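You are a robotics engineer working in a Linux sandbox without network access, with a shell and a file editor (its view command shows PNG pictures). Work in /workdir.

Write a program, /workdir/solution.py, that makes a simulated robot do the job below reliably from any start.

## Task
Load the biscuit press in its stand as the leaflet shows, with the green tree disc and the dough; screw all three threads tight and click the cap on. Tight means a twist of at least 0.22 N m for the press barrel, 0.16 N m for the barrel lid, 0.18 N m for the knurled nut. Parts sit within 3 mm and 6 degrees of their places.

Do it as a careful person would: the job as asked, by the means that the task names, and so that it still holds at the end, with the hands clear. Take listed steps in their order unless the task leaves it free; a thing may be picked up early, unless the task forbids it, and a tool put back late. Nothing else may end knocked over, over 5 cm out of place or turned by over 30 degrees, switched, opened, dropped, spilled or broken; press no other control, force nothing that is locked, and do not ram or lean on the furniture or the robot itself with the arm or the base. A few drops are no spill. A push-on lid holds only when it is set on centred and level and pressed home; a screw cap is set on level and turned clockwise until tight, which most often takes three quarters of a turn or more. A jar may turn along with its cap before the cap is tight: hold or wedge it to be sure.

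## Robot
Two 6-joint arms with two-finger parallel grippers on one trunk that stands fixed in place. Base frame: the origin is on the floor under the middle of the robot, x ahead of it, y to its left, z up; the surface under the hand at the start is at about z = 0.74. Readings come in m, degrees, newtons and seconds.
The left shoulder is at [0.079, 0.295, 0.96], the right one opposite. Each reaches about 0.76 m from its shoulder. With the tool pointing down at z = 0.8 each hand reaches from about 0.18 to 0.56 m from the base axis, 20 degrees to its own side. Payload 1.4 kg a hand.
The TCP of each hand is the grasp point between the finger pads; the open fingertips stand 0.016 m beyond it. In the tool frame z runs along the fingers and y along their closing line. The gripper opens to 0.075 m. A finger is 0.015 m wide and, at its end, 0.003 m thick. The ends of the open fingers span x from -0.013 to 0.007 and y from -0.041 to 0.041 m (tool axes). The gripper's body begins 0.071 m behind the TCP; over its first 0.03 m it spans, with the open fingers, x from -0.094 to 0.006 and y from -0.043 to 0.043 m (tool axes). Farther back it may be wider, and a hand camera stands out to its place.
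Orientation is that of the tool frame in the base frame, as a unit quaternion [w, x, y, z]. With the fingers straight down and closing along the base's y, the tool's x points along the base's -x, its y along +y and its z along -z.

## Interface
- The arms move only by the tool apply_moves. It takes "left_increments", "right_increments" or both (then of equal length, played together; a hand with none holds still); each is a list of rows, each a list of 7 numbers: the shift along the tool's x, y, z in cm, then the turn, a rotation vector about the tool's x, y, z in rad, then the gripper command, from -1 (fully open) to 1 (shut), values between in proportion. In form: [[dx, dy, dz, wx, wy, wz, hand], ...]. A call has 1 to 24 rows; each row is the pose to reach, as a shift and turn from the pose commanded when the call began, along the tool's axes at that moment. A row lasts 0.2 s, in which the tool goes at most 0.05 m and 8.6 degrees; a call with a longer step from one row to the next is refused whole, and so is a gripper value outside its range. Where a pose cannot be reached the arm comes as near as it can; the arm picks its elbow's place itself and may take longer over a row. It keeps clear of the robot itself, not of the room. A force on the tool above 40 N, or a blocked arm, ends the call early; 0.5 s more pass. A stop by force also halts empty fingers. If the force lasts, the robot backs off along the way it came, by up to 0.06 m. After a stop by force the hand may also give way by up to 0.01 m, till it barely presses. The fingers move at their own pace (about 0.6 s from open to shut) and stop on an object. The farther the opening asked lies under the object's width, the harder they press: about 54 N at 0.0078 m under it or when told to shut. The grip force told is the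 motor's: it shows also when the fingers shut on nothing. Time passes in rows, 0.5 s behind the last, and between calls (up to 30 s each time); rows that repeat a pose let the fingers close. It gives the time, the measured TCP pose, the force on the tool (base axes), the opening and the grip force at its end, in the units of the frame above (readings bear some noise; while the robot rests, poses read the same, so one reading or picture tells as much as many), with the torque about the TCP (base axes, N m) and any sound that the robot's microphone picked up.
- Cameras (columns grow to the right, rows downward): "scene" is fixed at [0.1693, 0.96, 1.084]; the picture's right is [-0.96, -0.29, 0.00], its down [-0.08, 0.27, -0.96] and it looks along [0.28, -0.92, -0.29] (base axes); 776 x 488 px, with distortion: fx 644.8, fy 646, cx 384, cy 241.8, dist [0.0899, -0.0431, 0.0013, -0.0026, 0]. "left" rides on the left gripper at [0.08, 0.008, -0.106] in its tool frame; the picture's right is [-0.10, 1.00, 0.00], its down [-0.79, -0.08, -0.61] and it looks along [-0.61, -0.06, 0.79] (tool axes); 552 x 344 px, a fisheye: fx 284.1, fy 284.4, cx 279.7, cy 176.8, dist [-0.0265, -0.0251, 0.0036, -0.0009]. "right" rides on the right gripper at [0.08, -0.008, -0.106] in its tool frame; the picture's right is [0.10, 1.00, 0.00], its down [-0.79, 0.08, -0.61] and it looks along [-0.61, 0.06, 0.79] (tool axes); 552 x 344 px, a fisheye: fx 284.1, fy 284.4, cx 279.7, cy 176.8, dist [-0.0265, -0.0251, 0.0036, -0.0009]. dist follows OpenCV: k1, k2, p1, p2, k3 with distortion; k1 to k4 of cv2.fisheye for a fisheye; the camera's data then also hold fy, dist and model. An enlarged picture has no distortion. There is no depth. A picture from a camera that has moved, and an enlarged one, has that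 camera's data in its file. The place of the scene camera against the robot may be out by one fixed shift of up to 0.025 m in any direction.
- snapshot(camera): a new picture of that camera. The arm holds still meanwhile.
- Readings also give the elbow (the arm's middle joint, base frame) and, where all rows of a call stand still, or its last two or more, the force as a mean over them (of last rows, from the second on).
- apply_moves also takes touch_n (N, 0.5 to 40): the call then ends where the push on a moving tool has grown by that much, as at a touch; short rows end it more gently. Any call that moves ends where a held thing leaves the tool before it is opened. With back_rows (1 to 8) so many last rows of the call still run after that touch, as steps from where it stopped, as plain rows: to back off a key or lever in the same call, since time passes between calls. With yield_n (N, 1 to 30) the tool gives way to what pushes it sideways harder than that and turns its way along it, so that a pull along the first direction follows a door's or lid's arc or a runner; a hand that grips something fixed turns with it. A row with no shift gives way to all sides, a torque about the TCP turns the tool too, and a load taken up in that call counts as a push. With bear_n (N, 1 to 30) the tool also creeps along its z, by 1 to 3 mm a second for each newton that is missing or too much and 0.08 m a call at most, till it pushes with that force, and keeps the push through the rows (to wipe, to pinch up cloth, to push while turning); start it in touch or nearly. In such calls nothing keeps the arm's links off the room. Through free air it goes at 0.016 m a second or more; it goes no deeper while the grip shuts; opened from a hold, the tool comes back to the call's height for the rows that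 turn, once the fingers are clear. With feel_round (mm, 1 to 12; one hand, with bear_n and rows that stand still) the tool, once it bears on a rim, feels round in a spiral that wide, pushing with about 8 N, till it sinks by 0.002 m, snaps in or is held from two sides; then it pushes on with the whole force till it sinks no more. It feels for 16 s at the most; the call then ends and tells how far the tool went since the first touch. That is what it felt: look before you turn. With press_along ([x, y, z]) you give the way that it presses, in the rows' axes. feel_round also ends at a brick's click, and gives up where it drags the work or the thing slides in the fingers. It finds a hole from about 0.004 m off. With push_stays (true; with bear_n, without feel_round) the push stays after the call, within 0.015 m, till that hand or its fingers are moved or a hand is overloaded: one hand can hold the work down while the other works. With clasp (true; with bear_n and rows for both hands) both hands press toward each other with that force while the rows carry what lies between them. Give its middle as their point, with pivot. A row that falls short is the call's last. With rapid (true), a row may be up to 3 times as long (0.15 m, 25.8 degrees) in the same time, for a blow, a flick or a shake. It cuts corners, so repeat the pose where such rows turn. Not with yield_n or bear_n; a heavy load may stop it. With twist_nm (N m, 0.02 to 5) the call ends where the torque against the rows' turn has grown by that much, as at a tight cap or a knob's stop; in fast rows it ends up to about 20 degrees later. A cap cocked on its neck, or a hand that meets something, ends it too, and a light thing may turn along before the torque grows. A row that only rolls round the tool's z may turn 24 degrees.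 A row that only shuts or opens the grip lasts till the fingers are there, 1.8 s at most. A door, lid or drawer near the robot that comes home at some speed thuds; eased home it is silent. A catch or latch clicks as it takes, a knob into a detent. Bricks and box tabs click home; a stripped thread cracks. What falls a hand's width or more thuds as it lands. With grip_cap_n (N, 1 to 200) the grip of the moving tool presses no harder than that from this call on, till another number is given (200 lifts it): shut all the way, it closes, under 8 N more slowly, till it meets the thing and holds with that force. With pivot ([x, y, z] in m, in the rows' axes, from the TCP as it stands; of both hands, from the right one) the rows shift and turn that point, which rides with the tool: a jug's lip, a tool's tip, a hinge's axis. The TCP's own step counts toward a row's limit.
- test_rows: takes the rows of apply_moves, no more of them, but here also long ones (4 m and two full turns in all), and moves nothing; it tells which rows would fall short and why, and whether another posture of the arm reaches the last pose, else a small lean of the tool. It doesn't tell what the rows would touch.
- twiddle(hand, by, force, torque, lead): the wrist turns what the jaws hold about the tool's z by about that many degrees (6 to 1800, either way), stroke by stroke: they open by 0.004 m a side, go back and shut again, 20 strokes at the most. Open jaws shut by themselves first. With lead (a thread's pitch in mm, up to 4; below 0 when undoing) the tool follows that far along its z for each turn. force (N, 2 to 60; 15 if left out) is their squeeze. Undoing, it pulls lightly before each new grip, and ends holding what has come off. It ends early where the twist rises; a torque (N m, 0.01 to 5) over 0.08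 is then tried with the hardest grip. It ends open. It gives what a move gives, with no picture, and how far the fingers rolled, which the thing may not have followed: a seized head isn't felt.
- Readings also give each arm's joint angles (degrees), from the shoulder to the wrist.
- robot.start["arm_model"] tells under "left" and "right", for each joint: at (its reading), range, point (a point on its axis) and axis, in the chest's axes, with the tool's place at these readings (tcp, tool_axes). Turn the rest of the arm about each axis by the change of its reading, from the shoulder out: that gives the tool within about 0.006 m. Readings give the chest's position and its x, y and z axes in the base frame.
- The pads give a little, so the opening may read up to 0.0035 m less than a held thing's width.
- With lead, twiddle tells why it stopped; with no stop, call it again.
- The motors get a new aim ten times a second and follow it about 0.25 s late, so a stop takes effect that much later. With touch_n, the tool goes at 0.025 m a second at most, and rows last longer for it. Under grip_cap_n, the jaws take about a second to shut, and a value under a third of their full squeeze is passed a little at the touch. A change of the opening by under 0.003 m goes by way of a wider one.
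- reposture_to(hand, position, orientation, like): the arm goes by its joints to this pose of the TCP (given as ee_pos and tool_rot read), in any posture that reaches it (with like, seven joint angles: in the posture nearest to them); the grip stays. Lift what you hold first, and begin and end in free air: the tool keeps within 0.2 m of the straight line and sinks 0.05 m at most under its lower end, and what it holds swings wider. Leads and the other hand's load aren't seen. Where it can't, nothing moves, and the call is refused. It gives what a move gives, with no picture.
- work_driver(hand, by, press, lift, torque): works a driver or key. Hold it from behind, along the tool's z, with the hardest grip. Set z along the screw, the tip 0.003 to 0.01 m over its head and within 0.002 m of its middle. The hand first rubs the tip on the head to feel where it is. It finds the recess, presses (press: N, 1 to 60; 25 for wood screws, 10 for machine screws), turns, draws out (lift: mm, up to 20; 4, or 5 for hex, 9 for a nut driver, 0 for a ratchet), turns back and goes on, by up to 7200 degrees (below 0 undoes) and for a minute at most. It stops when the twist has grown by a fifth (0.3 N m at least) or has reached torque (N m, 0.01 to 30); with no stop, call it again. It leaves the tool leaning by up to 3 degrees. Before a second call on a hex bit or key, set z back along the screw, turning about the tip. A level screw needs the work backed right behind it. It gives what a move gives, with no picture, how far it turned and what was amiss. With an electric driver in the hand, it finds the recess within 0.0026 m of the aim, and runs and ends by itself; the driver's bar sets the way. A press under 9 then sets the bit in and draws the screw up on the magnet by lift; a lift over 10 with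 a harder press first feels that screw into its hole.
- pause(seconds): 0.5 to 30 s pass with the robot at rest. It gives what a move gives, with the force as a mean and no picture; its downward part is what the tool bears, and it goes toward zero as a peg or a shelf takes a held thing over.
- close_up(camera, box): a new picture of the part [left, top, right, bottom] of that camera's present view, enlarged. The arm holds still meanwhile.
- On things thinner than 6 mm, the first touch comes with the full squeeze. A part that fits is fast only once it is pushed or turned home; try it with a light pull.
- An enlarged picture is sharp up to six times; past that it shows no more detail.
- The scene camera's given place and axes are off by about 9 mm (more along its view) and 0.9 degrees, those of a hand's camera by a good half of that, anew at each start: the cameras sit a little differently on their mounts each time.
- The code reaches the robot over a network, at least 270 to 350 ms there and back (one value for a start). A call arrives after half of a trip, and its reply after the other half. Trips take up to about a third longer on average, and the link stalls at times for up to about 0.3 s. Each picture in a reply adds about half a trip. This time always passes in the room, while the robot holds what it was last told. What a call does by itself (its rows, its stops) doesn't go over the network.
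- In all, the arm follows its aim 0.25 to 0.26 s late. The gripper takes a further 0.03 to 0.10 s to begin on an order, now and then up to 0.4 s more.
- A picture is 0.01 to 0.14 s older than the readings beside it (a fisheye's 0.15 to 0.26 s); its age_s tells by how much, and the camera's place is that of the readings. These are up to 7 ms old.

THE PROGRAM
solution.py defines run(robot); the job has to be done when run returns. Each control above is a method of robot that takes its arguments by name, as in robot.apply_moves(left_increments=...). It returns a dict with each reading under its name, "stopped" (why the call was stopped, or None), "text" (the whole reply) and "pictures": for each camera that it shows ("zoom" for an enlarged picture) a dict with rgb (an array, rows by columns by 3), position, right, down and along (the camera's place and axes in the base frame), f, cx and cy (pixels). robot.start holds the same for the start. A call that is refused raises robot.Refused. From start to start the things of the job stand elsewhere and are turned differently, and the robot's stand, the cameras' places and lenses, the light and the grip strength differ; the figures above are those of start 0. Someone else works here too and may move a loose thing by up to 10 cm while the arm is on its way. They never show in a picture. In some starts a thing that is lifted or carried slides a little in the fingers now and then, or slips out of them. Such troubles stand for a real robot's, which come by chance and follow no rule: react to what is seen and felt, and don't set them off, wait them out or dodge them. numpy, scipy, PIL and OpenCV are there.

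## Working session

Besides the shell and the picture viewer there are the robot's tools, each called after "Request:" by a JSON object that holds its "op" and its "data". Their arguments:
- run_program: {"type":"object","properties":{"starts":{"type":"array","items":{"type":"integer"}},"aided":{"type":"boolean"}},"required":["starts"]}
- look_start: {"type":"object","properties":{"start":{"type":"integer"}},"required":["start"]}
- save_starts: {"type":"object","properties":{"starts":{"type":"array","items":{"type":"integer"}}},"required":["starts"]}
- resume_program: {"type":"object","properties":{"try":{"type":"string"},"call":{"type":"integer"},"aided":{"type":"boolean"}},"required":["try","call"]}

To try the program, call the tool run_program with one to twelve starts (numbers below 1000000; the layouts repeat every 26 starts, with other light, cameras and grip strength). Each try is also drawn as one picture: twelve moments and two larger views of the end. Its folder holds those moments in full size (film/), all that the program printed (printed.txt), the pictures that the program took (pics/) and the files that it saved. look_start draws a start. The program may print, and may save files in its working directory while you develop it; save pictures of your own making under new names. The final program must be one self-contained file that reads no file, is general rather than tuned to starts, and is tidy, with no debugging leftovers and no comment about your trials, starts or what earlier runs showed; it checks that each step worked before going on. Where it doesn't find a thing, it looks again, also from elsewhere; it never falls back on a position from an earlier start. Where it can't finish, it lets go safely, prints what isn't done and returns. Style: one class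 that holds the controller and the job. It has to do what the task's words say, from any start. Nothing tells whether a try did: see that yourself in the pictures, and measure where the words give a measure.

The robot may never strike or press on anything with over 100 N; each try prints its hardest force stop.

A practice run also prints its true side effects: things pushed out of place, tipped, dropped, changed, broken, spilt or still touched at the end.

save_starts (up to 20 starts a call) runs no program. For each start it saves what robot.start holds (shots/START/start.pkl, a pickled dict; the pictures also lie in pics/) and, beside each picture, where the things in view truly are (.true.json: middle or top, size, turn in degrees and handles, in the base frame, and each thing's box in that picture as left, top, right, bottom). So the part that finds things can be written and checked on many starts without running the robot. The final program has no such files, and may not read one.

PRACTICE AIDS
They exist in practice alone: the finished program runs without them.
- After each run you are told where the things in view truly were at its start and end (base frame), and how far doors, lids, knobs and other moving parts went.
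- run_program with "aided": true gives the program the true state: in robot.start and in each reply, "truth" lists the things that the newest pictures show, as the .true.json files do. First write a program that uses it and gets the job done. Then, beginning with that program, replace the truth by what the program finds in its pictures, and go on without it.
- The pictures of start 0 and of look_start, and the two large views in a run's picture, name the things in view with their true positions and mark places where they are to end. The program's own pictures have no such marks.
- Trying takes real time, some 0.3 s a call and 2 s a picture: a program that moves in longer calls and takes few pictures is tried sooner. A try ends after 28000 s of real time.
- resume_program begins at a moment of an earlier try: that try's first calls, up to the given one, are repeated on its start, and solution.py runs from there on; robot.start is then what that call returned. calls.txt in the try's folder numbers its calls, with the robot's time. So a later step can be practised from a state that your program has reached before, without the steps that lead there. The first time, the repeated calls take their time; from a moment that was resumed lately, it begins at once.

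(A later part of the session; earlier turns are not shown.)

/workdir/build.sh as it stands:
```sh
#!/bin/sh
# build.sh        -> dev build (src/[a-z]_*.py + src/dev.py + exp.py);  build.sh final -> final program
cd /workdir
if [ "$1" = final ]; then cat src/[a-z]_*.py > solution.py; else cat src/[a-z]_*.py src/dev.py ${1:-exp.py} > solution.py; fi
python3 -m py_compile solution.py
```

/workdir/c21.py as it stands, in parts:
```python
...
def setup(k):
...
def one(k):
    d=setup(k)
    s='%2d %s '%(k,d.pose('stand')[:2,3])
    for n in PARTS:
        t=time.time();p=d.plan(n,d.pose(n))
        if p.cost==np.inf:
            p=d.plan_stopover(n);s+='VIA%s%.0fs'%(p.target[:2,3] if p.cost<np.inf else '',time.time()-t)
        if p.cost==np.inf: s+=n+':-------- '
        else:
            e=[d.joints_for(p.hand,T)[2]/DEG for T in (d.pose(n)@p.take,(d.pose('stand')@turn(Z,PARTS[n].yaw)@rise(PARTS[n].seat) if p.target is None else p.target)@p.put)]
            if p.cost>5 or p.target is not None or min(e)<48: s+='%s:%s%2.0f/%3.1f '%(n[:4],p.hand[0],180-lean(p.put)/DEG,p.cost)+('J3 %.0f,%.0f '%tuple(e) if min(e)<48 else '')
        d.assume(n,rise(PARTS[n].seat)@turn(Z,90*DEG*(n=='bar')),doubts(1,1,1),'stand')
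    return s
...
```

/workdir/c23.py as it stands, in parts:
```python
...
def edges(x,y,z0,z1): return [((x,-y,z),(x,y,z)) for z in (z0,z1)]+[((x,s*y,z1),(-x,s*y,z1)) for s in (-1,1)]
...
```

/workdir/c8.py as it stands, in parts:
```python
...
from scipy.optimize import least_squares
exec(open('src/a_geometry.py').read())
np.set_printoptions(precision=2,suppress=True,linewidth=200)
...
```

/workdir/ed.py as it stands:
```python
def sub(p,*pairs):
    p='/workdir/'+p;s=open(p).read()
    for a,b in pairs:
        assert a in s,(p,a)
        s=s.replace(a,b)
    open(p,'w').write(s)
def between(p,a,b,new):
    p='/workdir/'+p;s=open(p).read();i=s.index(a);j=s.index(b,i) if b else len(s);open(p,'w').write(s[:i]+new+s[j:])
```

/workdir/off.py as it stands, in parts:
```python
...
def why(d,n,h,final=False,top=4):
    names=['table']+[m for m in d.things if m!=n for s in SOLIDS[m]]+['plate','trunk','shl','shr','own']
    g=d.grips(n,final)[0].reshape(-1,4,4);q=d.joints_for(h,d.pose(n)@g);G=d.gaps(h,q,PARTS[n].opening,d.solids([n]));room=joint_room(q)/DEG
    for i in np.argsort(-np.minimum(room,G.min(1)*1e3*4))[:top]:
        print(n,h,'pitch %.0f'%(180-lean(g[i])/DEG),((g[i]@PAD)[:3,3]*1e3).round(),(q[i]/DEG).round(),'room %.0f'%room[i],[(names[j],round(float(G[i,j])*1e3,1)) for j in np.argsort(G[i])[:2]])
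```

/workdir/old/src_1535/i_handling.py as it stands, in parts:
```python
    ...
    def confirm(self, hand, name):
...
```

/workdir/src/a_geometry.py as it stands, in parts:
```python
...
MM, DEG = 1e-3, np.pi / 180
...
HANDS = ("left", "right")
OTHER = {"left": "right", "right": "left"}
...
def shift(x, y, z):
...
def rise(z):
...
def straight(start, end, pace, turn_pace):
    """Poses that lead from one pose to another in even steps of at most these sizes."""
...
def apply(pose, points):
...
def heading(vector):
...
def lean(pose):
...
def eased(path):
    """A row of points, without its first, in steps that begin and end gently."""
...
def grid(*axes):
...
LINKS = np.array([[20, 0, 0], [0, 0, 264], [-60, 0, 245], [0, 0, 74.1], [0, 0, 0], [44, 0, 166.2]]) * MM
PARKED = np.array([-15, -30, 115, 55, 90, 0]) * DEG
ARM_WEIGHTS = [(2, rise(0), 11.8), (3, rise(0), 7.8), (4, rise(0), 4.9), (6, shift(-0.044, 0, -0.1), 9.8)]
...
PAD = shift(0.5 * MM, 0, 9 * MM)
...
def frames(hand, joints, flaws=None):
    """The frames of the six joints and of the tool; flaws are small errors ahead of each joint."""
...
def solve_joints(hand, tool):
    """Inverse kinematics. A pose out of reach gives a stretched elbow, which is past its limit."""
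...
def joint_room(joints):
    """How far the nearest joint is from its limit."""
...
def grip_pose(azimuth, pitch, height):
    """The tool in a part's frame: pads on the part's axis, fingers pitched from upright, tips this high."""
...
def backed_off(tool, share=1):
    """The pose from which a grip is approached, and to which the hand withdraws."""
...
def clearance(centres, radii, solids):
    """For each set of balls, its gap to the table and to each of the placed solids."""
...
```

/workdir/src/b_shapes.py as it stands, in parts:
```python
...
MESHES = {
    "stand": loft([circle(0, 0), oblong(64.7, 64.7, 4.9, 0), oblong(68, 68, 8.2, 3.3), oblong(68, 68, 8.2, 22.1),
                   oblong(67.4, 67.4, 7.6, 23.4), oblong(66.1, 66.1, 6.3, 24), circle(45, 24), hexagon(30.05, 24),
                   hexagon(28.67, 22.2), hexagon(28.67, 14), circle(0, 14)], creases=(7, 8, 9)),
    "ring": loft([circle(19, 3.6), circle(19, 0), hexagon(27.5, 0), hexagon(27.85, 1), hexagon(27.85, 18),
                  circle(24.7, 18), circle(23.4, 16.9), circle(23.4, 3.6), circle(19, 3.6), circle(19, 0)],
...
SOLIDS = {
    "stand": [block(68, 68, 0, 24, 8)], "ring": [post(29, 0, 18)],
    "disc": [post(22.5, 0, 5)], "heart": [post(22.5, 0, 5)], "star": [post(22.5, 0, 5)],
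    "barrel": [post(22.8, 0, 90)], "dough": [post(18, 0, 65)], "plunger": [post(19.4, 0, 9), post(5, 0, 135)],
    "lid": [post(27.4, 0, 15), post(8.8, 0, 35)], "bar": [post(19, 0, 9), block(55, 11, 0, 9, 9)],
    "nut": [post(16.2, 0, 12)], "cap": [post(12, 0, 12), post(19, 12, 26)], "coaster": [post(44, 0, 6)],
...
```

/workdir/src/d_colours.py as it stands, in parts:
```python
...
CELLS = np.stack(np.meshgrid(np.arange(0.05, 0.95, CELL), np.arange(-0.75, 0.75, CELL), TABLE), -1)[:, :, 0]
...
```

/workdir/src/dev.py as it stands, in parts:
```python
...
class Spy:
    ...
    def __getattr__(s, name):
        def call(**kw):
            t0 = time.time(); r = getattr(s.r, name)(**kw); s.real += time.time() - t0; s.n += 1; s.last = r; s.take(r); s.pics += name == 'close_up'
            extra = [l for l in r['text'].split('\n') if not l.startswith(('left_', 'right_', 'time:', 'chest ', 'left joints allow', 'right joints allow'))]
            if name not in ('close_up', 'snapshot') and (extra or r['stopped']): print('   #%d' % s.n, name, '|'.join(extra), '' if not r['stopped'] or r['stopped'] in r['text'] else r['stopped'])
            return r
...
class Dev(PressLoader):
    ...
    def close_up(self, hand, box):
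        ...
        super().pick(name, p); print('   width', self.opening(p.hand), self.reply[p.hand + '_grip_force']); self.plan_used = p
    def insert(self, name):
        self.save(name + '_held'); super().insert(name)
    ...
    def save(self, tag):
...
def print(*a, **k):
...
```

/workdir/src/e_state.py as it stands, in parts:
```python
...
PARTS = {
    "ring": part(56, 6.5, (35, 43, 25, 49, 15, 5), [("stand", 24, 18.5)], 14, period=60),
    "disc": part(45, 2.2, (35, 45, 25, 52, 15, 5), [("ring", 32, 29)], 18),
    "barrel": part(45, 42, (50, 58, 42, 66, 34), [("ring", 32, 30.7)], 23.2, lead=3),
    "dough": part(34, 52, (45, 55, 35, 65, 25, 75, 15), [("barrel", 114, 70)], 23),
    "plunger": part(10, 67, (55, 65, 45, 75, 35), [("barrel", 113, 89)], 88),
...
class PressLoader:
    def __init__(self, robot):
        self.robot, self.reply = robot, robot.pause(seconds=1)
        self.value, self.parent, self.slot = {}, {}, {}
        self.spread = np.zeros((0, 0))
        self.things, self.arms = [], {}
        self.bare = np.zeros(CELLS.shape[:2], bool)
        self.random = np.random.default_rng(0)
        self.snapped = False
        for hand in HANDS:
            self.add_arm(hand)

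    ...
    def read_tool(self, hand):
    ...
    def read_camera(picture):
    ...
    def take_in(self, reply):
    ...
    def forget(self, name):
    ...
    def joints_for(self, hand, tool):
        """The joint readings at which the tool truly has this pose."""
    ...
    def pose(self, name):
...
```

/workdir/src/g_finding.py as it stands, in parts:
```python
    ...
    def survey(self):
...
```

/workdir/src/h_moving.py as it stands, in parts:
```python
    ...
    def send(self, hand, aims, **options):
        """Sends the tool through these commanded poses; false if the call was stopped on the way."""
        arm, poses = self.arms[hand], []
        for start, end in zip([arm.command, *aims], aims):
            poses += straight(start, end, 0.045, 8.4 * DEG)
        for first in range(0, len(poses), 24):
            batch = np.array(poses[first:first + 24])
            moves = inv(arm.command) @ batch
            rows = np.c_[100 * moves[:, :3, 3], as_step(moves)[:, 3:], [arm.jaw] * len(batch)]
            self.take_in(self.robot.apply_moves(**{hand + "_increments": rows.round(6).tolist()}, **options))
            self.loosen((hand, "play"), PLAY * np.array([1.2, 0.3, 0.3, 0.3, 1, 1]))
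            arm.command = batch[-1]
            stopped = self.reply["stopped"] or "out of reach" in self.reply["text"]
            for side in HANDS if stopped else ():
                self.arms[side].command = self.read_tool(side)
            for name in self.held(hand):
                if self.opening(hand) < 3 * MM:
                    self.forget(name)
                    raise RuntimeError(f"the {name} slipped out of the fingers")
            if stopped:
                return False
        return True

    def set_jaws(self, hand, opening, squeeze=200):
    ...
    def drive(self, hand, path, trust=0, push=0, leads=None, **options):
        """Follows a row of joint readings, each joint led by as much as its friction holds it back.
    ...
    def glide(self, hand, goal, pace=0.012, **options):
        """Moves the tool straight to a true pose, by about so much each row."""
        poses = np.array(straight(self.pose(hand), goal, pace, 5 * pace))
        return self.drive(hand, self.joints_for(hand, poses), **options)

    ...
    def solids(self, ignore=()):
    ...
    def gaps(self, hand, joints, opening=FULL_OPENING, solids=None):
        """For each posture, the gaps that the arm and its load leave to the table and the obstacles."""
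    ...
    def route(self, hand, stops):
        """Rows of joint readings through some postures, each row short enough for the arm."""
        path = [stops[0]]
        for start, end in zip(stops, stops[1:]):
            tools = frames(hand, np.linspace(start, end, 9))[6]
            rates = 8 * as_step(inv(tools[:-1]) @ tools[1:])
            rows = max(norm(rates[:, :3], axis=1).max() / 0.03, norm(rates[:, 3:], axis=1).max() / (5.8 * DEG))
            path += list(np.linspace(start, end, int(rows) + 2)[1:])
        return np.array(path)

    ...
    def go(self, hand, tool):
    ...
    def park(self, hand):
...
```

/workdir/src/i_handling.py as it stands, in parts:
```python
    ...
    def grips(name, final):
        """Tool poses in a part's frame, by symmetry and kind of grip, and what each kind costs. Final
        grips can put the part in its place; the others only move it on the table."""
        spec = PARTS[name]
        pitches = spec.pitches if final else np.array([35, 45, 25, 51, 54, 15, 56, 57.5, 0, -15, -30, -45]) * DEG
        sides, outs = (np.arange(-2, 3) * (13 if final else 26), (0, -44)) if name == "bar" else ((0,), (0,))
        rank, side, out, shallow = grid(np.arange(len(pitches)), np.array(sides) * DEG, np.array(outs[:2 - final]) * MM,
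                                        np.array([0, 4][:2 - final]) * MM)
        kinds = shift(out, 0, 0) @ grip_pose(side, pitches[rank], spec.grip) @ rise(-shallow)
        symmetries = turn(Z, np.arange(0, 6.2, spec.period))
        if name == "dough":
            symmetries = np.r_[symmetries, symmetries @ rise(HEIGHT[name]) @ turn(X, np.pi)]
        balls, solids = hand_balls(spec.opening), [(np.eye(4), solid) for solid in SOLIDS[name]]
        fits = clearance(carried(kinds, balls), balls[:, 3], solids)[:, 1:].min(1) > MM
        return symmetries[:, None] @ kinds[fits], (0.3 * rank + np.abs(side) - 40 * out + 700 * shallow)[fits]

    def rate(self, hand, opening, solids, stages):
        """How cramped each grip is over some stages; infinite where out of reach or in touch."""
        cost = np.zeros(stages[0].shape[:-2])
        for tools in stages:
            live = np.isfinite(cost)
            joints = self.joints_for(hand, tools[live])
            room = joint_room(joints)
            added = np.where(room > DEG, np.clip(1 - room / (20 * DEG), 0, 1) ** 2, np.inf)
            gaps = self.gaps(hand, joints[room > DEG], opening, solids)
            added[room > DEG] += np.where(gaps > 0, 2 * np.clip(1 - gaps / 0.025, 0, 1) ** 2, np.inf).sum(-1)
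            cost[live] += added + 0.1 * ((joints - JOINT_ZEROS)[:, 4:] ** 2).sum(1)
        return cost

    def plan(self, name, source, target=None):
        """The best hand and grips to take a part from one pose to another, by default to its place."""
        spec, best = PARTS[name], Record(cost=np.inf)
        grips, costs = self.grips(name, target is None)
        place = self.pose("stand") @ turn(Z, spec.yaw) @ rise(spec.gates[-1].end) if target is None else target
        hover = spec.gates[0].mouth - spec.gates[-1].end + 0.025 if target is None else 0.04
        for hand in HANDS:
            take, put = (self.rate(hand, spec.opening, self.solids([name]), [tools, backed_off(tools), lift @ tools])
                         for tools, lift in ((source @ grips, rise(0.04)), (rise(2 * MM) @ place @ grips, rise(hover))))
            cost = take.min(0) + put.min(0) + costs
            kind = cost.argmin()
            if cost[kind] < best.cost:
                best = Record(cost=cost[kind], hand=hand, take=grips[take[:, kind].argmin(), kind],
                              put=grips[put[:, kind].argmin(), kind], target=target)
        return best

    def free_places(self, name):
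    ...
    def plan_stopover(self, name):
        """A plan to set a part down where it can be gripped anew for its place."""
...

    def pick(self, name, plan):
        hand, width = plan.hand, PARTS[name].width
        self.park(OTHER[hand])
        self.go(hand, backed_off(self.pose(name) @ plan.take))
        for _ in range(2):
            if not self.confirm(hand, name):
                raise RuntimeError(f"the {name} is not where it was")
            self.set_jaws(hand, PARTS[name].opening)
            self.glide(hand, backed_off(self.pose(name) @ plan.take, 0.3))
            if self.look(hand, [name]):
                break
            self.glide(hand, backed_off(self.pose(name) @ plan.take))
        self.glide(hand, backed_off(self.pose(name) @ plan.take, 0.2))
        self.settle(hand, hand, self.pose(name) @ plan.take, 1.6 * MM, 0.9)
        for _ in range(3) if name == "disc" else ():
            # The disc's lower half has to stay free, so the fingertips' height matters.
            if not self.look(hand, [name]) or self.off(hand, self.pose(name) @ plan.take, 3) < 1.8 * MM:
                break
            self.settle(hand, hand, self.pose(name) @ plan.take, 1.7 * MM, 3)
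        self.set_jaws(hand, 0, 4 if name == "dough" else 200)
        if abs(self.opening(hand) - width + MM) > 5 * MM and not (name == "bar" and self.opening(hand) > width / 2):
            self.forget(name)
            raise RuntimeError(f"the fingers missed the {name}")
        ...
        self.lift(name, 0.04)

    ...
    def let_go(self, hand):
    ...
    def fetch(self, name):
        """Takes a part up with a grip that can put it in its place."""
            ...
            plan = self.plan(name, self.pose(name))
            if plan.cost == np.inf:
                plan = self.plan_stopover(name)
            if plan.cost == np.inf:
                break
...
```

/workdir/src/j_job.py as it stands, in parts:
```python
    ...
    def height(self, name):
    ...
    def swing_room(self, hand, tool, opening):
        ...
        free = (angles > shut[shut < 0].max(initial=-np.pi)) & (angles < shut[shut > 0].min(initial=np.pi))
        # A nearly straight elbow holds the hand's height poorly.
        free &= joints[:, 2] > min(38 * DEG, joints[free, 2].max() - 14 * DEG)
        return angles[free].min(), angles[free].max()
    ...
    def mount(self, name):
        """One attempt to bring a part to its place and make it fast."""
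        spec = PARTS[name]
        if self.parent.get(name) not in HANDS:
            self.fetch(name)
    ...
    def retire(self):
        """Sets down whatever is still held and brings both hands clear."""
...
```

```bash
cd /workdir; export OMP_NUM_THREADS=1 OPENBLAS_NUM_THREADS=1; sed -i "s/'shl','shr','own'\]/'shl','shr','own','spare']/" off.py; cat > c51.py <<'EOF'
from c21 import *
d=setup(23)
for h in HANDS: why(d,'ring',h,top=8)
print(heading(d.pose('ring')[:,0])/DEG)
import itertools
# any grip, any azimuth
n='ring'
for h in HANDS:
  for op in (.075,.066):
    az,p=grid(np.arange(0,360,60)*DEG,np.arange(-60,58,2.5)*DEG);g=grip_pose(az,p,PARTS[n].grip);T=d.pose(n)@g
    q=d.joints_for(h,T);G=d.gaps(h,q,op,d.solids([n]));room=joint_room(q)/DEG
    names=['table']+[m for m in d.things if m!=n for s in SOLIDS[m]]+['plate','trunk','shl','shr','own','spare']
    G[:,0]+=.01
    for i in np.argsort(-np.minimum(room,G.min(1)*1e3))[:6]:
        print(op,h,'az %.0f pitch %.0f'%(az[i]/DEG,p[i]/DEG),(q[i]/DEG).round(),'room %.0f'%room[i],[(names[j],round(float(G[i,j])*1e3,1)) for j in np.argsort(G[i])[:3]])
EOF
python3 c51.py
```

```text
ring left pitch 30 [-1. -2. 18.] [-19.  27. 147.  23.  66.  50.] room 25 [('spare', -2.5), ('dough', -1.5)]
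ring left pitch 30 [-0.  0. 15.] [-19.  28. 148.  22.  66.  51.] room 24 [('dough', -4.6), ('spare', -3.0)]
ring left pitch 15 [-1. -1. 18.] [ -9.  14. 155.  17.  77.  64.] room 17 [('spare', -5.9), ('dough', 8.8)]
ring left pitch 15 [ 0.  0. 14.] [ -9.  15. 155.  16.  77.  64.] room 17 [('spare', -6.2), ('dough', 5.4)]
ring left pitch 45 [-1. -2. 18.] [-26.  42. 137.  33.  58.  38.] room 35 [('dough', -6.4), ('spare', -0.6)]
ring left pitch 45 [ 0. -0. 15.] [-25.  43. 138.  32.  58.  38.] room 34 [('dough', -7.9), ('coaster', -2.8)]
ring left pitch 56 [-2. -3. 17.] [ -18.   32.  142.   45.   47. -141.] room -23 [('spare', -9.7), ('coaster', -5.6)]
ring left pitch 57 [-2. -3. 17.] [ -19.   33.  141.   47.   46. -143.] room -25 [('coaster', -9.9), ('spare', -9.1)]
ring right pitch 15 [-1.  0. 18.] [69. 86. 14. 82. 77. 56.] room -6 [('spare', -9.7), ('plate', -3.9)]
ring right pitch 51 [-2.  3. 17.] [ 65.  62.  67.  21.  42. -56.] room 34 [('barrel', -11.5), ('spare', -10.2)]
ring right pitch 51 [ 0. -0. 15.] [ 65.  62.  67.  20.  42. -56.] room 34 [('spare', -12.4), ('stand', -12.1)]
ring right pitch 15 [ 0.  0. 14.] [69. 87. 14. 82. 77. 56.] room -6 [('spare', -13.0), ('plate', -7.2)]
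ring right pitch 0 [ 0. -0. 17.] [ 72.  84.  14.  75.  89. 120.] room -6 [('plate', -17.4), ('barrel', -14.5)]
ring right pitch 54 [-2.  3. 17.] [ 64.  62.  69.  17.  39. -56.] room 31 [('stand', -17.8), ('barrel', -13.1)]
ring right pitch 0 [ 0.  0. 13.] [ 72.  85.  14.  75.  89. 120.] room -6 [('barrel', -18.1), ('plate', -17.3)]
ring right pitch 45 [-1.  2. 18.] [ 67.  63.  62.  27.  48. -57.] room 40 [('spare', -18.2), ('barrel', -8.0)]
-165.0
0.075 left az 240 pitch -28 [-17.  26. 149.  21.  68.  53.] room 23 [('spare', -3.5), ('dough', -3.3), ('barrel', 13.1)]
0.075 left az 240 pitch -25 [-16.  23. 150.  19.  69.  55.] room 22 [('spare', -4.0), ('dough', -1.8), ('barrel', 12.5)]
0.075 left az 240 pitch -22 [-14.  21. 152.  18.  71.  57.] room 20 [('spare', -4.5), ('dough', -0.1), ('barrel', 11.6)]
0.075 left az 240 pitch -30 [-19.  28. 148.  22.  66.  51.] room 24 [('dough', -4.6), ('spare', -3.0), ('barrel', 13.7)]
0.075 left az 240 pitch -20 [-12.  19. 153.  17.  73.  59.] room 19 [('spare', -5.1), ('dough', 1.6), ('barrel', 10.9)]
0.075 left az 240 pitch -18 [-11.  17. 154.  17.  75.  62.] room 18 [('spare', -5.6), ('dough', 3.5), ('barrel', 10.4)]
0.066 left az 240 pitch -25 [-16.  23. 150.  19.  69.  55.] room 22 [('spare', 0.3), ('dough', 1.3), ('table', 16.4)]
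0.066 left az 240 pitch -28 [-17.  26. 149.  21.  68.  53.] room 23 [('dough', -0.1), ('spare', 0.8), ('table', 16.4)]
0.066 left az 240 pitch -22 [-14.  21. 152.  18.  71.  57.] room 20 [('spare', -0.2), ('dough', 2.8), ('barrel', 16.0)]
0.066 left az 240 pitch -20 [-12.  19. 153.  17.  73.  59.] room 19 [('spare', -0.7), ('dough', 4.5), ('barrel', 15.3)]
0.066 left az 240 pitch -18 [-11.  17. 154.  17.  75.  62.] room 18 [('spare', -1.3), ('dough', 6.2), ('barrel', 14.8)]
0.066 left az 240 pitch -30 [-19.  28. 148.  22.  66.  51.] room 24 [('dough', -1.4), ('spare', 1.3), ('table', 16.3)]
0.075 right az 180 pitch -20 [68. 88. 14. 84. 73. 54.] room -6 [('spare', -11.6), ('plate', -2.1), ('barrel', 5.7)]
0.075 right az 180 pitch -18 [68. 87. 14. 83. 75. 55.] room -6 [('spare', -12.4), ('plate', -4.6), ('barrel', 3.7)]
0.075 right az 180 pitch -22 [67. 88. 14. 86. 71. 53.] room -6 [('spare', -12.7), ('plate', 0.2), ('barrel', 8.4)]
0.075 right az 180 pitch -15 [69. 87. 14. 82. 77. 56.] room -6 [('spare', -13.0), ('plate', -7.2), ('barrel', 2.2)]
0.075 right az 300 pitch 50 [ 66.  63.  66.  21.  43. -56.] room 35 [('spare', -13.7), ('barrel', -10.5), ('stand', -9.5)]
0.075 right az 180 pitch -12 [69. 86. 14. 81. 79. 57.] room -6 [('spare', -13.8), ('plate', -10.0), ('barrel', 1.4)]
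0.066 right az 300 pitch 50 [ 66.  63.  66.  21.  43. -56.] room 35 [('barrel', -10.5), ('spare', -10.5), ('stand', -9.5)]
0.066 right az 180 pitch -20 [68. 88. 14. 84. 73. 54.] room -6 [('spare', -11.6), ('plate', -2.1), ('barrel', 5.7)]
0.066 right az 180 pitch -22 [67. 88. 14. 86. 71. 53.] room -6 [('spare', -11.8), ('plate', 0.2), ('barrel', 8.4)]
0.066 right az 180 pitch -18 [68. 87. 14. 83. 75. 55.] room -6 [('spare', -12.4), ('plate', -4.6), ('barrel', 3.7)]
0.066 right az 180 pitch -15 [69. 87. 14. 82. 77. 56.] room -6 [('spare', -13.0), ('plate', -7.2), ('barrel', 2.2)]
0.066 right az 300 pitch 48 [ 66.  63.  64.  24.  46. -57.] room 38 [('spare', -13.7), ('barrel', -9.4), ('stand', -2.9)]
```

```bash
cd /workdir; cat > e4.py <<'EOF'
def experiment(d):
    h = 'right'
    def sample(tag, j, n=7):
        T = frames(h, np.array(j) * DEG)[6]; out = [d.read_tool(h)]
        for _ in range(n):
            out.append(d.read_camera(d.robot.close_up(camera=h, box=[200, 100, 300, 200])['pictures']['zoom']) @ inv(d.arms[h].mount))
        d.take_in(d.robot.pause(seconds=1.5)); out.append(d.read_tool(h)); out = np.array(out)
        print(tag, 'dz', ((out[:, 2, 3] - T[2, 3]) * 1e3).round(), 'dJ3', (solve_joints(h, out)[:, 2] / DEG - j[2]).round(1))
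    def to(tag, j0, n, ease=False):
        j = np.array(j0) * DEG; p = np.linspace(d.arms[h].joints, j, n + 1)
        if ease: p = p[0] + (j - p[0]) * ((1 - np.cos(np.linspace(0, np.pi, n + 1))) / 2)[:, None]
        d.drive(h, p[1:])
        if tag: sample('%s %d %s' % (tag, n, ease), j0)
    d.park('left')
    A, B, C, M = [-7.5, 62, 52, 13, 75, -12], [-6, 74, 36, 17, 75, -12], [-6, 80, 26, 20, 75, -12], [-7.5, 40, 70, 20, 75, -12]
    to('', M, 20, True); to('A', A, 12, True)
    for n, e in ((4, False), (8, True), (16, True)):
        to('B', B, n, e); to('A', A, n, e)
    to('B', B, 16, True)
    for n, e in ((3, False), (10, True)):
        to('C', C, n, e); to('B', B, n, e)
    to('M', M, 20, True)
    to('B', B, 20, True)
    to('M', M, 10, True)
EOF
./build.sh e4.py
```

```text
(no output)
```

Request:
{"op": "run_program", "data": {"starts": [90,30], "aided": true}}

```text
start 90: the program ran to its end; ended at 147 s after 140 calls; force stops 0; side effects: none; picture: runs/038_start90/film.png
truly, at the start (base frame, m): filling stand middle [0.527, 0.046, 0.752], turned 35.0 degrees; disc ring middle [0.242, 0.108, 0.749], turned -139.0 degrees; tree disc middle [0.338, 0.245, 0.76], turned -38.0 degrees; chilled dough roll middle [0.36, -0.042, 0.772], turned 122.0 degrees; press plunger middle [0.519, -0.13, 0.807], turned 11.0 degrees; finger bar middle [0.754, -0.304, 0.744], turned 64.0 degrees; press barrel middle [0.5, 0.213, 0.785], turned -54.0 degrees; barrel lid middle [0.529, -0.243, 0.757], turned 101.0 degrees; knurled nut middle [0.685, -0.214, 0.746], turned 110.0 degrees; push cap middle [0.406, -0.152, 0.753], turned -76.0 degrees; heart disc middle [0.4, 0.197, 0.76], turned -38.0 degrees; disc rest middle [0.338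, 0.245, 0.749], turned -38.0 degrees; star disc middle [0.277, 0.294, 0.76], turned -38.0 degrees; dough coaster middle [0.159, 0.194, 0.743], turned -45.0 degrees; biscuit press leaflet middle [0.644, 0.32, 0.873], turned -48.0 degrees
truly, at the end (base frame, m): filling stand middle [0.527, 0.046, 0.752], turned 35.0 degrees; disc ring middle [0.242, 0.108, 0.749], turned -139.0 degrees; tree disc middle [0.338, 0.245, 0.76], turned -38.0 degrees; chilled dough roll middle [0.36, -0.042, 0.772], turned 122.0 degrees; press plunger middle [0.519, -0.13, 0.807], turned 11.0 degrees; finger bar middle [0.754, -0.304, 0.744], turned 64.0 degrees; press barrel middle [0.5, 0.213, 0.785], turned -54.0 degrees; barrel lid middle [0.529, -0.243, 0.757], turned 101.0 degrees; knurled nut middle [0.685, -0.214, 0.746], turned 110.0 degrees; push cap middle [0.406, -0.152, 0.753], turned -76.0 degrees; star disc middle [0.277, 0.294, 0.76], turned -38.0 degrees; disc rest middle [0.338, 0.245, 0.749], turned -38.0 degrees; heart disc middle [0.4, 0.197, 0.76], turned -38.0 degrees; dough coaster middle [0.159, 0.194, 0.743], turned -45.0 degrees; biscuit press leaflet middle [0.644, 0.32, 0.873], turned -48.0 degrees
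calls 140 pics 105 real 153 in calls 153

start 30: the program ran to its end; ended at 136 s after 140 calls; force stops 0; side effects: none; picture: runs/038_start30/film.png
truly, at the start (base frame, m): filling stand middle [0.499, 0.074, 0.752], turned 48.0 degrees; disc ring middle [0.251, -0.029, 0.749], turned 4.0 degrees; tree disc middle [0.281, 0.238, 0.76], turned -32.0 degrees; chilled dough roll middle [0.272, 0.086, 0.772], turned -119.0 degrees; press plunger middle [0.473, -0.074, 0.807], turned 147.0 degrees; finger bar middle [0.596, -0.271, 0.744], turned 131.0 degrees; press barrel middle [0.502, 0.24, 0.785], turned -72.0 degrees; barrel lid middle [0.595, -0.111, 0.757], turned -161.0 degrees; knurled nut middle [0.693, -0.012, 0.746], turned -111.0 degrees; push cap middle [0.755, -0.137, 0.753], turned -9.0 degrees; heart disc middle [0.347, 0.196, 0.76], turned -32.0 degrees; disc rest middle [0.281, 0.238, 0.749], turned -32.0 degrees; star disc middle [0.215, 0.28, 0.76], turned -32.0 degrees; dough coaster middle [0.159, 0.194, 0.743], turned -45.0 degrees
truly, at the end (base frame, m): filling stand middle [0.499, 0.074, 0.752], turned 48.0 degrees; disc ring middle [0.251, -0.029, 0.749], turned 4.0 degrees; tree disc middle [0.281, 0.238, 0.76], turned -32.0 degrees; chilled dough roll middle [0.272, 0.086, 0.772], turned -119.0 degrees; press plunger middle [0.473, -0.074, 0.807], turned 147.0 degrees; finger bar middle [0.596, -0.271, 0.744], turned 131.0 degrees; press barrel middle [0.502, 0.24, 0.785], turned -72.0 degrees; barrel lid middle [0.595, -0.111, 0.757], turned -161.0 degrees; knurled nut middle [0.693, -0.012, 0.746], turned -111.0 degrees; push cap middle [0.755, -0.137, 0.753], turned -9.0 degrees; star disc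 middle [0.215, 0.28, 0.76], turned -32.0 degrees; disc rest middle [0.281, 0.238, 0.749], turned -32.0 degrees; heart disc middle [0.347, 0.196, 0.76], turned -32.0 degrees; dough coaster middle [0.159, 0.194, 0.743], turned -45.0 degrees
calls 140 pics 105 real 151 in calls 151
```

```bash
cd /workdir; for r in 038_start90 038_start30; do grep -v 'stops so far: [0-9]* *$' runs/$r/log.txt | cut -c1-170; echo; done
```

```text
A 12 True dz [2. 1. 0. 0. 0. 0. 0. 0. 1.] dJ3 [ 0.   0.1  0.1  0.1  0.1  0.2  0.2  0.2 -0.1]
B 4 False dz [-14. -11. -11. -14. -14. -14. -14. -14. -14.] dJ3 [-1.7 -1.9 -1.9 -1.5 -1.5 -1.5 -1.5 -1.4 -1.8]
A 4 False dz [ 9. -1.  0.  3.  3.  3.  4.  4.  5.] dJ3 [0.7 2.  1.9 1.4 1.4 1.4 1.3 1.3 1. ]
B 8 True dz [ 4.  3. -0. -0. -0. -0. -0. -1. -0.] dJ3 [-1.1 -0.7 -0.5 -0.5 -0.5 -0.5 -0.5 -0.5 -0.9]
A 8 True dz [-12. -10.  -9.  -9.  -9.  -9.  -9.  -9.  -7.] dJ3 [1.3 1.1 1.1 1.1 1.  1.  1.1 1.  0.8]
B 16 True dz [-0. -1. -1. -3. -3. -3. -3. -3. -3.] dJ3 [-1.5 -1.8 -1.8 -1.3 -1.2 -1.2 -1.2 -1.2 -1.6]
A 16 True dz [-0. -1. -1. -1. -1. -1. -1. -1. -0.] dJ3 [0.  0.3 0.3 0.3 0.3 0.3 0.3 0.3 0.1]
B 16 True dz [-1. -1. -1. -1. -1. -1. -2. -2. -1.] dJ3 [-0.   0.3  0.4  0.4  0.4  0.3  0.3  0.3  0.4]
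C 3 False dz [-26. -29. -28. -28. -31. -31. -31. -31. -30.] dJ3 [0.  0.1 0.6 0.6 0.6 0.6 0.6 0.6 0.3]
B 3 False dz [ 8. 26. 14. 14. 17. 17. 17. 17. 18.] dJ3 [1.5 1.6 1.6 1.8 1.4 1.4 1.5 1.5 1.1]
C 10 True dz [-35. -26. -28. -28. -28. -32. -32. -32. -31.] dJ3 [-2.2 -1.7 -2.5 -2.6 -2.7 -1.8 -1.8 -1.8 -2.7]
B 10 True dz [20.  5.  6.  6.  9.  9.  9.  9. 10.] dJ3 [-0.4  0.  -0.1 -0.1 -0.4 -0.3 -0.4 -0.4 -0.7]
M 20 True dz [-1. -2. -2. -2. -2. -2. -2. -2. -1.] dJ3 [-0.3  0.1  0.   0.   0.   0.1  0.1  0.1 -0.1]
B 20 True dz [ 4. -0. -0. -0. -0. -1. -1. -1. -0.] dJ3 [-2.1 -1.4 -1.5 -1.4 -1.4 -1.4 -1.3 -1.3 -1.5]
M 10 True dz [-12. -14. -14. -11. -11. -10. -10. -10.  -9.] dJ3 [2.  2.5 2.5 2.1 2.  2.  2.  2.  1.9]


A 12 True dz [-3. -2. -2. -2. -2. -2. -2. -2. -3.] dJ3 [-0.1  0.5  0.5  0.5  0.5  0.5  0.4  0.4 -0.2]
B 4 False dz [2. 3. 3. 3. 3. 3. 3. 3. 2.] dJ3 [-1.3 -0.2 -0.2 -0.1 -0.1 -0.2 -0.2 -0.2 -1.3]
A 4 False dz [-4. -4. -4. -4. -4. -4. -4. -4. -4.] dJ3 [1.4 2.  2.  2.  2.  2.  2.  2.  1.3]
B 8 True dz [-4. -3. -3. -3. -3. -3. -4. -4. -4.] dJ3 [1.  1.8 1.8 1.8 1.7 1.7 1.7 1.7 1. ]
A 8 True dz [-2. -2. -2. -2. -2. -2. -2. -2. -2.] dJ3 [ 0.1  0.8  0.8  0.8  0.8  0.8  0.8  0.8 -0. ]
B 16 True dz [-4. -3. -3. -3. -3. -3. -3. -3. -4.] dJ3 [0.5 1.8 1.8 1.8 1.9 1.9 1.8 1.8 0.3]
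A 16 True dz [-4. -4. -4. -4. -3. -3. -3. -3. -4.] dJ3 [-0.5  0.2  0.2  0.2  0.2  0.2  0.2  0.2 -0.7]
B 16 True dz [-4. -3. -3. -3. -3. -3. -3. -3. -4.] dJ3 [1.3 2.2 2.2 2.2 2.2 2.2 2.2 2.2 0.8]
C 3 False dz [-15.  -4.  -8.  -8.  -8.  -8.  -8.  -8.  -9.] dJ3 [-0.7  0.9  1.2  1.3  1.3  1.2  1.4  1.3 -0.6]
B 3 False dz [-5. -9. -5. -5. -5. -5. -5. -5. -5.] dJ3 [1.2 3.4 3.  3.  3.  3.  3.  2.9 1.7]
C 10 True dz [-2. -1. -1. -2. -2. -2. -2. -2. -2.] dJ3 [-1.7  1.3  1.5  1.4  1.4  1.3  1.5  1.5 -1.1]
B 10 True dz [-6. -5. -5. -5. -5. -5. -5. -5. -5.] dJ3 [1.1 2.4 2.5 2.5 2.5 2.5 2.4 2.4 1.7]
M 20 True dz [-2. -1. -1. -1. -1. -1. -2. -2. -2.] dJ3 [-0.5  0.   0.1  0.1  0.1  0.1  0.1  0.1 -0.3]
B 20 True dz [-2. -2. -2. -2. -2. -2. -2. -2. -2.] dJ3 [-1.1  0.1 -0.  -0.  -0.   0.   0.   0.  -1.3]
M 10 True dz [-4. -3. -3. -3. -3. -3. -3. -3. -4.] dJ3 [0.4 0.6 0.6 0.6 0.6 0.6 0.6 0.6 0.2]
```

```bash
cd /workdir; export OMP_NUM_THREADS=1 OPENBLAS_NUM_THREADS=1
python3 - <<'EOF'
from ed import *
sub('src/h_moving.py',('''        """Moves the tool straight to a true pose, by about so much each row."""
        poses = np.array(straight(self.pose(hand), goal, pace, 5 * pace))
        return self.drive(hand, self.joints_for(hand, poses), **options)''','''        """Moves the tool straight to a true pose, by about so much each row; less where the arm is stretched."""
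        elbow = min(self.arms[hand].joints[2], self.joints_for(hand, goal)[2])
        pace = min(pace, np.interp(elbow, [STRETCHED, 65 * DEG], [3 * MM, pace]))
        poses = np.array(straight(self.pose(hand), goal, pace, 5 * pace))
        return self.drive(hand, eased(np.r_[[self.arms[hand].joints], self.joints_for(hand, poses)]), **options)'''),
('''            rows = max(norm(rates[:, :3], axis=1).max() / 0.03, norm(rates[:, 3:], axis=1).max() / (5.8 * DEG))
''','''            rows = max(norm(rates[:, :3], axis=1).max() / 0.03, norm(rates[:, 3:], axis=1).max() / (5.8 * DEG),
                       abs(end[1] - start[1]) / (2.5 * DEG) * (max(start[1], end[1]) > 58 * DEG))
'''))
sub('src/a_geometry.py',('''PARKED = ''','''STRETCHED = 38 * DEG  # with its elbow straighter than this the arm sways and holds its height poorly
PARKED = '''))
sub('src/j_job.py',('''        # A nearly straight elbow holds the hand's height poorly.
        free &= joints[:, 2] > min(38 * DEG,''','''        free &= joints[:, 2] > min(STRETCHED,'''),
('''        spec = PARTS[name]
        for _ in range(7):''','''        spec, self.missed = PARTS[name], []
        for _ in range(7):'''))
sub('src/e_state.py',('''        self.snapped = False
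''','''        self.snapped, self.missed = False, []
'''),
('''SLIDE = ''','''# Fingertips can drag a flat part at any point of an ellipse: its half axes and its height in mm.
DRAG_POINTS = {"ring": (0, 0, 8), "disc": (10, 10, 5), "bar": (49, 10, 9), "nut": (0, 0, 10)}
SLIDE = '''))
between('src/i_handling.py','        pitches = spec.pitches if final','        kinds = ','''        pitches = np.array([35, 45, 25, 51, 54, 15, 56, 57.5, 58.5, 0, -15, -30, -45]) * DEG
        sides, outs = ((0, -13, 13, -26, 26), (0, -44)) if name == "bar" else ((0,), (0,))
        pitches, outs, shallows = (spec.pitches, (0,), (0,)) if final else (pitches, outs, (0, 4, 8))
        rank, side, out, shallow = grid(np.arange(len(pitches)), np.array(sides) * DEG, np.array(outs) * MM,
                                        np.array(shallows) * MM)
''')
sub('src/i_handling.py',('''            cost[live] += added + 0.1''','''            added += 6 * np.clip((STRETCHED + 4 * DEG - joints[:, 2]) / (20 * DEG), 0, 1) ** 2
            added += sum(2 * (np.abs(tools[live] - tool).max((1, 2), initial=0) < 0.1) for tool in self.missed)
            cost[live] += added + 0.1'''),
('''        spec, best = PARTS[name], Record(cost=np.inf)
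        grips''','''        spec, best = PARTS[name], Record(cost=np.inf, elbow=0)
        grips'''),
('''                              put=grips[put[:, kind].argmin(), kind], target=target)
''','''                              put=grips[put[:, kind].argmin(), kind], target=target)
                best.elbow = self.joints_for(hand, source @ best.take)[2]
'''),
('''            self.forget(name)
            raise RuntimeError(f"the fingers missed''','''            self.missed.append(self.pose(name) @ plan.take)
            self.forget(name)
            raise RuntimeError(f"the fingers missed'''),
('''            if plan.cost == np.inf:
                plan = self.plan_stopover(name)
''','''            if plan.elbow < STRETCHED:
                plan = min(plan, self.plan_stopover(name), key=lambda option: option.cost)
            if plan.elbow < STRETCHED and name in DRAG_POINTS and self.drag(name, self.plan_drag(name)):
                continue
'''),
('''    def pick(self, name, plan):''','''    def plan_drag(self, name):
        """A plan to slide a flat part over the table, to where there is room and reach to grip it."""
        pose, solids, best = self.pose(name), self.solids([name]), Record(cost=np.inf)
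        if self.height(name) > 3 * MM or lean(pose) > 10 * DEG:
            return best
        half_x, half_y, top = np.array(DRAG_POINTS[name]) * MM
        angle, azimuth, pitch = grid(np.arange(0, 360 if half_x else 1, 20) * DEG, np.arange(0, 360, 10) * DEG,
                                     np.array([-30, -15, 0, 15, 30, 42, 50, 54, 56]) * DEG)
        touches = shift(half_x * np.cos(angle), half_y * np.sin(angle), 0) @ grip_pose(azimuth, pitch, top)
        starts = {hand: self.rate(hand, 0, solids, [pose @ touches, backed_off(pose @ touches)]) for hand in HANDS}
        rim, grips = apply(pose, MESHES[name].edges[::7, 0]), self.grips(name, False)[0][:, ::3]
        for length, direction in product((0.04, 0.07), np.arange(0, 360, 20) * DEG):
            ways = shift(*np.outer([np.cos(direction), np.sin(direction), 0], [length / 2, length]))
            if (clearance(rim + ways[:, None, :3, 3], 0, solids)[:, 1:].min() < 5 * MM
                    or norm(CELLS[self.bare] - (ways[1] @ pose)[:3, 3], axis=1).min() > 0.015):
                continue
            onward = min(self.rate(hand, PARTS[name].opening, solids, [ways[1] @ pose @ grips]).min() for hand in HANDS)
            for hand in HANDS:
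                k = np.argsort(starts[hand])[:30]
                half, whole = ways[:, None] @ pose @ touches[k]
                cost = 3 * onward + starts[hand][k] + self.rate(hand, 0, solids, [half, whole, backed_off(whole)])
                if cost.min() < best.cost:
                    best = Record(cost=cost.min(), hand=hand, touch=touches[k[cost.argmin()]], way=ways[1])
        return best

    def drag(self, name, plan):
        """Slides a part with the shut fingertips; false if there is no way to."""
        if plan.cost == np.inf:
            return False
        hand = plan.hand
        self.park(OTHER[hand])
        self.set_jaws(hand, 0)
        self.go(hand, backed_off(self.pose(name) @ plan.touch))
        if self.confirm(hand, name):
            tool = self.pose(name) @ plan.touch
            self.glide(hand, rise(0.012) @ tool)
            self.glide(hand, tool, 3 * MM, push=4)
            self.glide(hand, plan.way @ tool, 5 * MM, push=4)
            self.glide(hand, rise(0.015) @ self.pose(hand))
            self.value[name] = plan.way @ self.pose(name)
            self.forget(name)
        self.let_go(hand)
        return True

    def pick(self, name, plan):'''))
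sub('c21.py',('''        if p.cost==np.inf:
            p=d.plan_stopover(n);s+='VIA%s%.0fs'%(p.target[:2,3] if p.cost<np.inf else '',time.time()-t)
''','''        if p.elbow<STRETCHED:
            p=min(p,d.plan_stopover(n),key=lambda o:o.cost);s+='VIA%s%.0fs '%(p.target[:2,3] if p.cost<np.inf and p.target is not None else '',time.time()-t)
        if p.elbow<STRETCHED and n in DRAG_POINTS:
            t=time.time();g=d.plan_drag(n)
            s+='DRAG %.1f '%g.cost+('%s %s at %s q%s way%s %.0fs '%(g.hand[0],'%.0f'%(180-lean(g.touch)/DEG),((g.touch@PAD)[:3,3]*1e3).round(),(d.joints_for(g.hand,d.pose(n)@g.touch)/DEG).round(),(g.way[:2,3]*1e3).round(),time.time()-t) if g.cost<np.inf else '')
'''))
EOF
time python3 c21.py
```

```text
 1 [0.39 0.04] VIA[ 0.34 -0.13]2s DRAG 7.4 l 42 at [ 0.  0. 17.] q[14. 65. 63. 10. 83. -5.] way[-12.  69.] 1s ring:l45/8.8 J3 37,110 
 2 [ 0.56 -0.08] disc:l35/4.4 J3 88,41 
 4 [0.5  0.07] VIA[ 0.49 -0.19]10s bar:r35/7.0 VIA[ 0.43 -0.13]4s DRAG 9.5 r 54 at [ 0.  0. 18.] q[25. 84. 30. 14. 95.  8.] way[-35. -61.] 2s nut:r54/10.7 J3 34,144 VIA[ 0.51 -0.17]6s cap:r57/18.2 J3 27,130 
 5 [0.35 0.04] bar:r48/5.1 
 8 [ 0.52 -0.  ] barr:l50/0.0 J3 44,98 
 9 [0.37 0.03] ring:r43/6.8 doug:l15/6.6 bar:r48/6.8 
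10 [ 0.47 -0.03] ring:r35/2.8 J3 48,102 bar:r48/5.3 
12 [0.53 0.05] VIA10s DRAG 8.7 r 54 at [-46.   3.  17.] q[-3. 80. 39. 13. 93.  1.] way[-54.  45.] 2s bar:-------- 
14 [0.42 0.16] disc:l45/4.2 J3 44,142 
23 [0.39 0.12] VIA9s DRAG 9.0 l 15 at [ 0.  0. 16.] q[ 36.  24. 139.  29.  98. -30.] way[ 12. -69.] 1s ring:-------- doug:l75/5.2 
24 [0.63 0.03] ring:r43/3.3 J3 128,40 VIA[0.51 0.22]5s bar:r51/16.1 nut:l51/6.0 cap:l52/3.7 J3 53,47 
25 [0.54 0.04] VIA[ 0.57 -0.13]8s bar:r35/6.7 
real	0m41.743s
user	1m17.737s
sys	0m0.506s
```

```bash
cd /workdir; export OMP_NUM_THREADS=1 OPENBLAS_NUM_THREADS=1; python3 - <<'EOF'
from ed import *
sub('src/e_state.py',('"nut": (0, 0, 10)','"nut": (9, 9, 11)'))
sub('src/i_handling.py',('6 * np.clip((STRETCHED + 4 * DEG - joints[:, 2]) / (20 * DEG), 0, 1) ** 2','8 * np.clip((50 * DEG - joints[:, 2]) / (30 * DEG), 0, 1) ** 2'),
('''            if plan.elbow < STRETCHED and name in DRAG_POINTS and self.drag(name, self.plan_drag(name)):
                continue
''','''            if plan.elbow < STRETCHED and name in DRAG_POINTS:
                slide = self.plan_drag(name)
                if slide.elbow > plan.elbow + 5 * DEG:
                    self.drag(name, slide)
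                    continue
'''),
('''self.solids([name]), Record(cost=np.inf)
''','''self.solids([name]), Record(cost=np.inf, elbow=0)
'''),
('''way=ways[1])
''','''way=ways[1])
                    best.elbow = self.joints_for(hand, pose @ best.touch)[2]
'''),
('''        """Slides a part with the shut fingertips; false if there is no way to."""
        if plan.cost == np.inf:
            return False
''','''        """Slides a part with the shut fingertips. It has to be looked for afterwards."""
'''),
('''        self.let_go(hand)
        return True
''','''        self.let_go(hand)
'''))
EOF
python3 c21.py 1 4 12 14 16 17 23 24; cat > e5.py <<'EOF'
def experiment(d):
    d.survey(); d.save('bar'); d.verbose = True
    d.fetch('bar'); d.verbose = False
    d.retire()
EOF
python3 - <<'EOF'
from ed import *
sub('src/dev.py',('''    def insert(self, name):''','''    def drag(self, name, p):
        print('DRAG', name, p.hand, 'cost %.1f pitch %.0f elbow %.0f' % (p.cost, 180 - lean(p.touch) / DEG, p.elbow / DEG), 'at', self.pose(name)[:3, 3] * 1e3, 'way', p.way[:2, 3] * 1e3); super().drag(name, p)
    def insert(self, name):'''),("'left joints allow',","'stops so far', 'left joints allow',"))
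EOF
./build.sh e5.py
```

```text
 1 [0.39 0.04] VIA[ 0.34 -0.13]2s DRAG 7.4 l 42 at [ 0.  0. 17.] q[14. 65. 63. 10. 83. -5.] way[-12.  69.] 1s ring:l45/11.7 J3 37,110 
 4 [0.5  0.07] VIA[ 0.49 -0.19]10s bar:r35/7.0 VIA[ 0.43 -0.13]4s DRAG 7.6 r 54 at [ 7. -6. 19.] q[25. 79. 41.  9. 95.  8.] way[-35. -61.] 2s nut:r54/13.3 J3 34,144 VIA[ 0.51 -0.17]6s cap:r57/20.9 J3 27,130 
12 [0.53 0.05] VIA10s DRAG 9.7 r 54 at [-46.   3.  17.] q[-3. 80. 39. 13. 93.  1.] way[-66.  24.] 2s bar:-------- 
23 [0.39 0.12] VIA8s DRAG 9.0 l 15 at [ 0.  0. 16.] q[ 36.  24. 139.  29.  98. -30.] way[ 12. -69.] 1s ring:-------- doug:l75/5.2 
24 [0.63 0.03] VIA[0.51 0.22]5s bar:r51/17.4 nut:l51/7.4 cap:l52/5.5 J3 53,47 
```

Request:
{"op": "run_program", "data": {"starts": [90], "aided": true}}

```text
start 90: the program ran to its end; ended at 377 s after 163 calls; force stops 3, the hardest at 40 N; side effects: none; picture: runs/039_start90/film.png
truly, at the start (base frame, m): filling stand middle [0.527, 0.046, 0.752], turned 35.0 degrees; disc ring middle [0.242, 0.108, 0.749], turned -139.0 degrees; tree disc middle [0.338, 0.245, 0.76], turned -38.0 degrees; chilled dough roll middle [0.36, -0.042, 0.772], turned 122.0 degrees; press plunger middle [0.519, -0.13, 0.807], turned 11.0 degrees; finger bar middle [0.754, -0.304, 0.744], turned 64.0 degrees; press barrel middle [0.5, 0.213, 0.785], turned -54.0 degrees; barrel lid middle [0.529, -0.243, 0.757], turned 101.0 degrees; knurled nut middle [0.685, -0.214, 0.746], turned 110.0 degrees; push cap middle [0.406, -0.152, 0.753], turned -76.0 degrees; heart disc middle [0.4, 0.197, 0.76], turned -38.0 degrees; disc rest middle [0.338, 0.245, 0.749], turned -38.0 degrees; star disc middle [0.277, 0.294, 0.76], turned -38.0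 degrees; dough coaster middle [0.159, 0.194, 0.743], turned -45.0 degrees; biscuit press leaflet middle [0.644, 0.32, 0.873], turned -48.0 degrees
truly, at the end (base frame, m): filling stand middle [0.527, 0.046, 0.752], turned 35.0 degrees; disc ring middle [0.242, 0.108, 0.749], turned -139.0 degrees; tree disc middle [0.338, 0.245, 0.76], turned -38.0 degrees; chilled dough roll middle [0.36, -0.042, 0.772], turned 122.0 degrees; press plunger middle [0.519, -0.13, 0.807], turned 11.0 degrees; finger bar middle [0.754, -0.304, 0.744], turned 64.0 degrees; press barrel middle [0.5, 0.213, 0.785], turned -54.0 degrees; barrel lid middle [0.529, -0.243, 0.757], turned 101.0 degrees; knurled nut middle [0.685, -0.214, 0.746], turned 110.0 degrees; push cap middle [0.406, -0.152, 0.753], turned -76.0 degrees; star disc middle [0.277, 0.294, 0.76], turned -38.0 degrees; disc rest middle [0.338, 0.245, 0.749], turned -38.0 degrees; heart disc middle [0.4, 0.197, 0.76], turned -38.0 degrees; dough coaster middle [0.159, 0.194, 0.743], turned -45.0 degrees; biscuit press leaflet middle [0.644, 0.32, 0.873], turned -48.0 degrees
Traceback (most recent call last):
  File "solution.py", line 1792, in run
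    try: experiment(d)
         ~~~~~~~~~~^^^
  File "solution.py", line 1799, in experiment
    d.fetch('bar'); d.verbose = False
    ~~~~~~~^^^^^^^
  File "solution.py", line 1397, in fetch
    raise RuntimeError(f"no grip on the {name} can bring it to its place")
RuntimeError: no grip on the bar can bring it to its place

calls 163 pics 53 real 295 in calls 192
```

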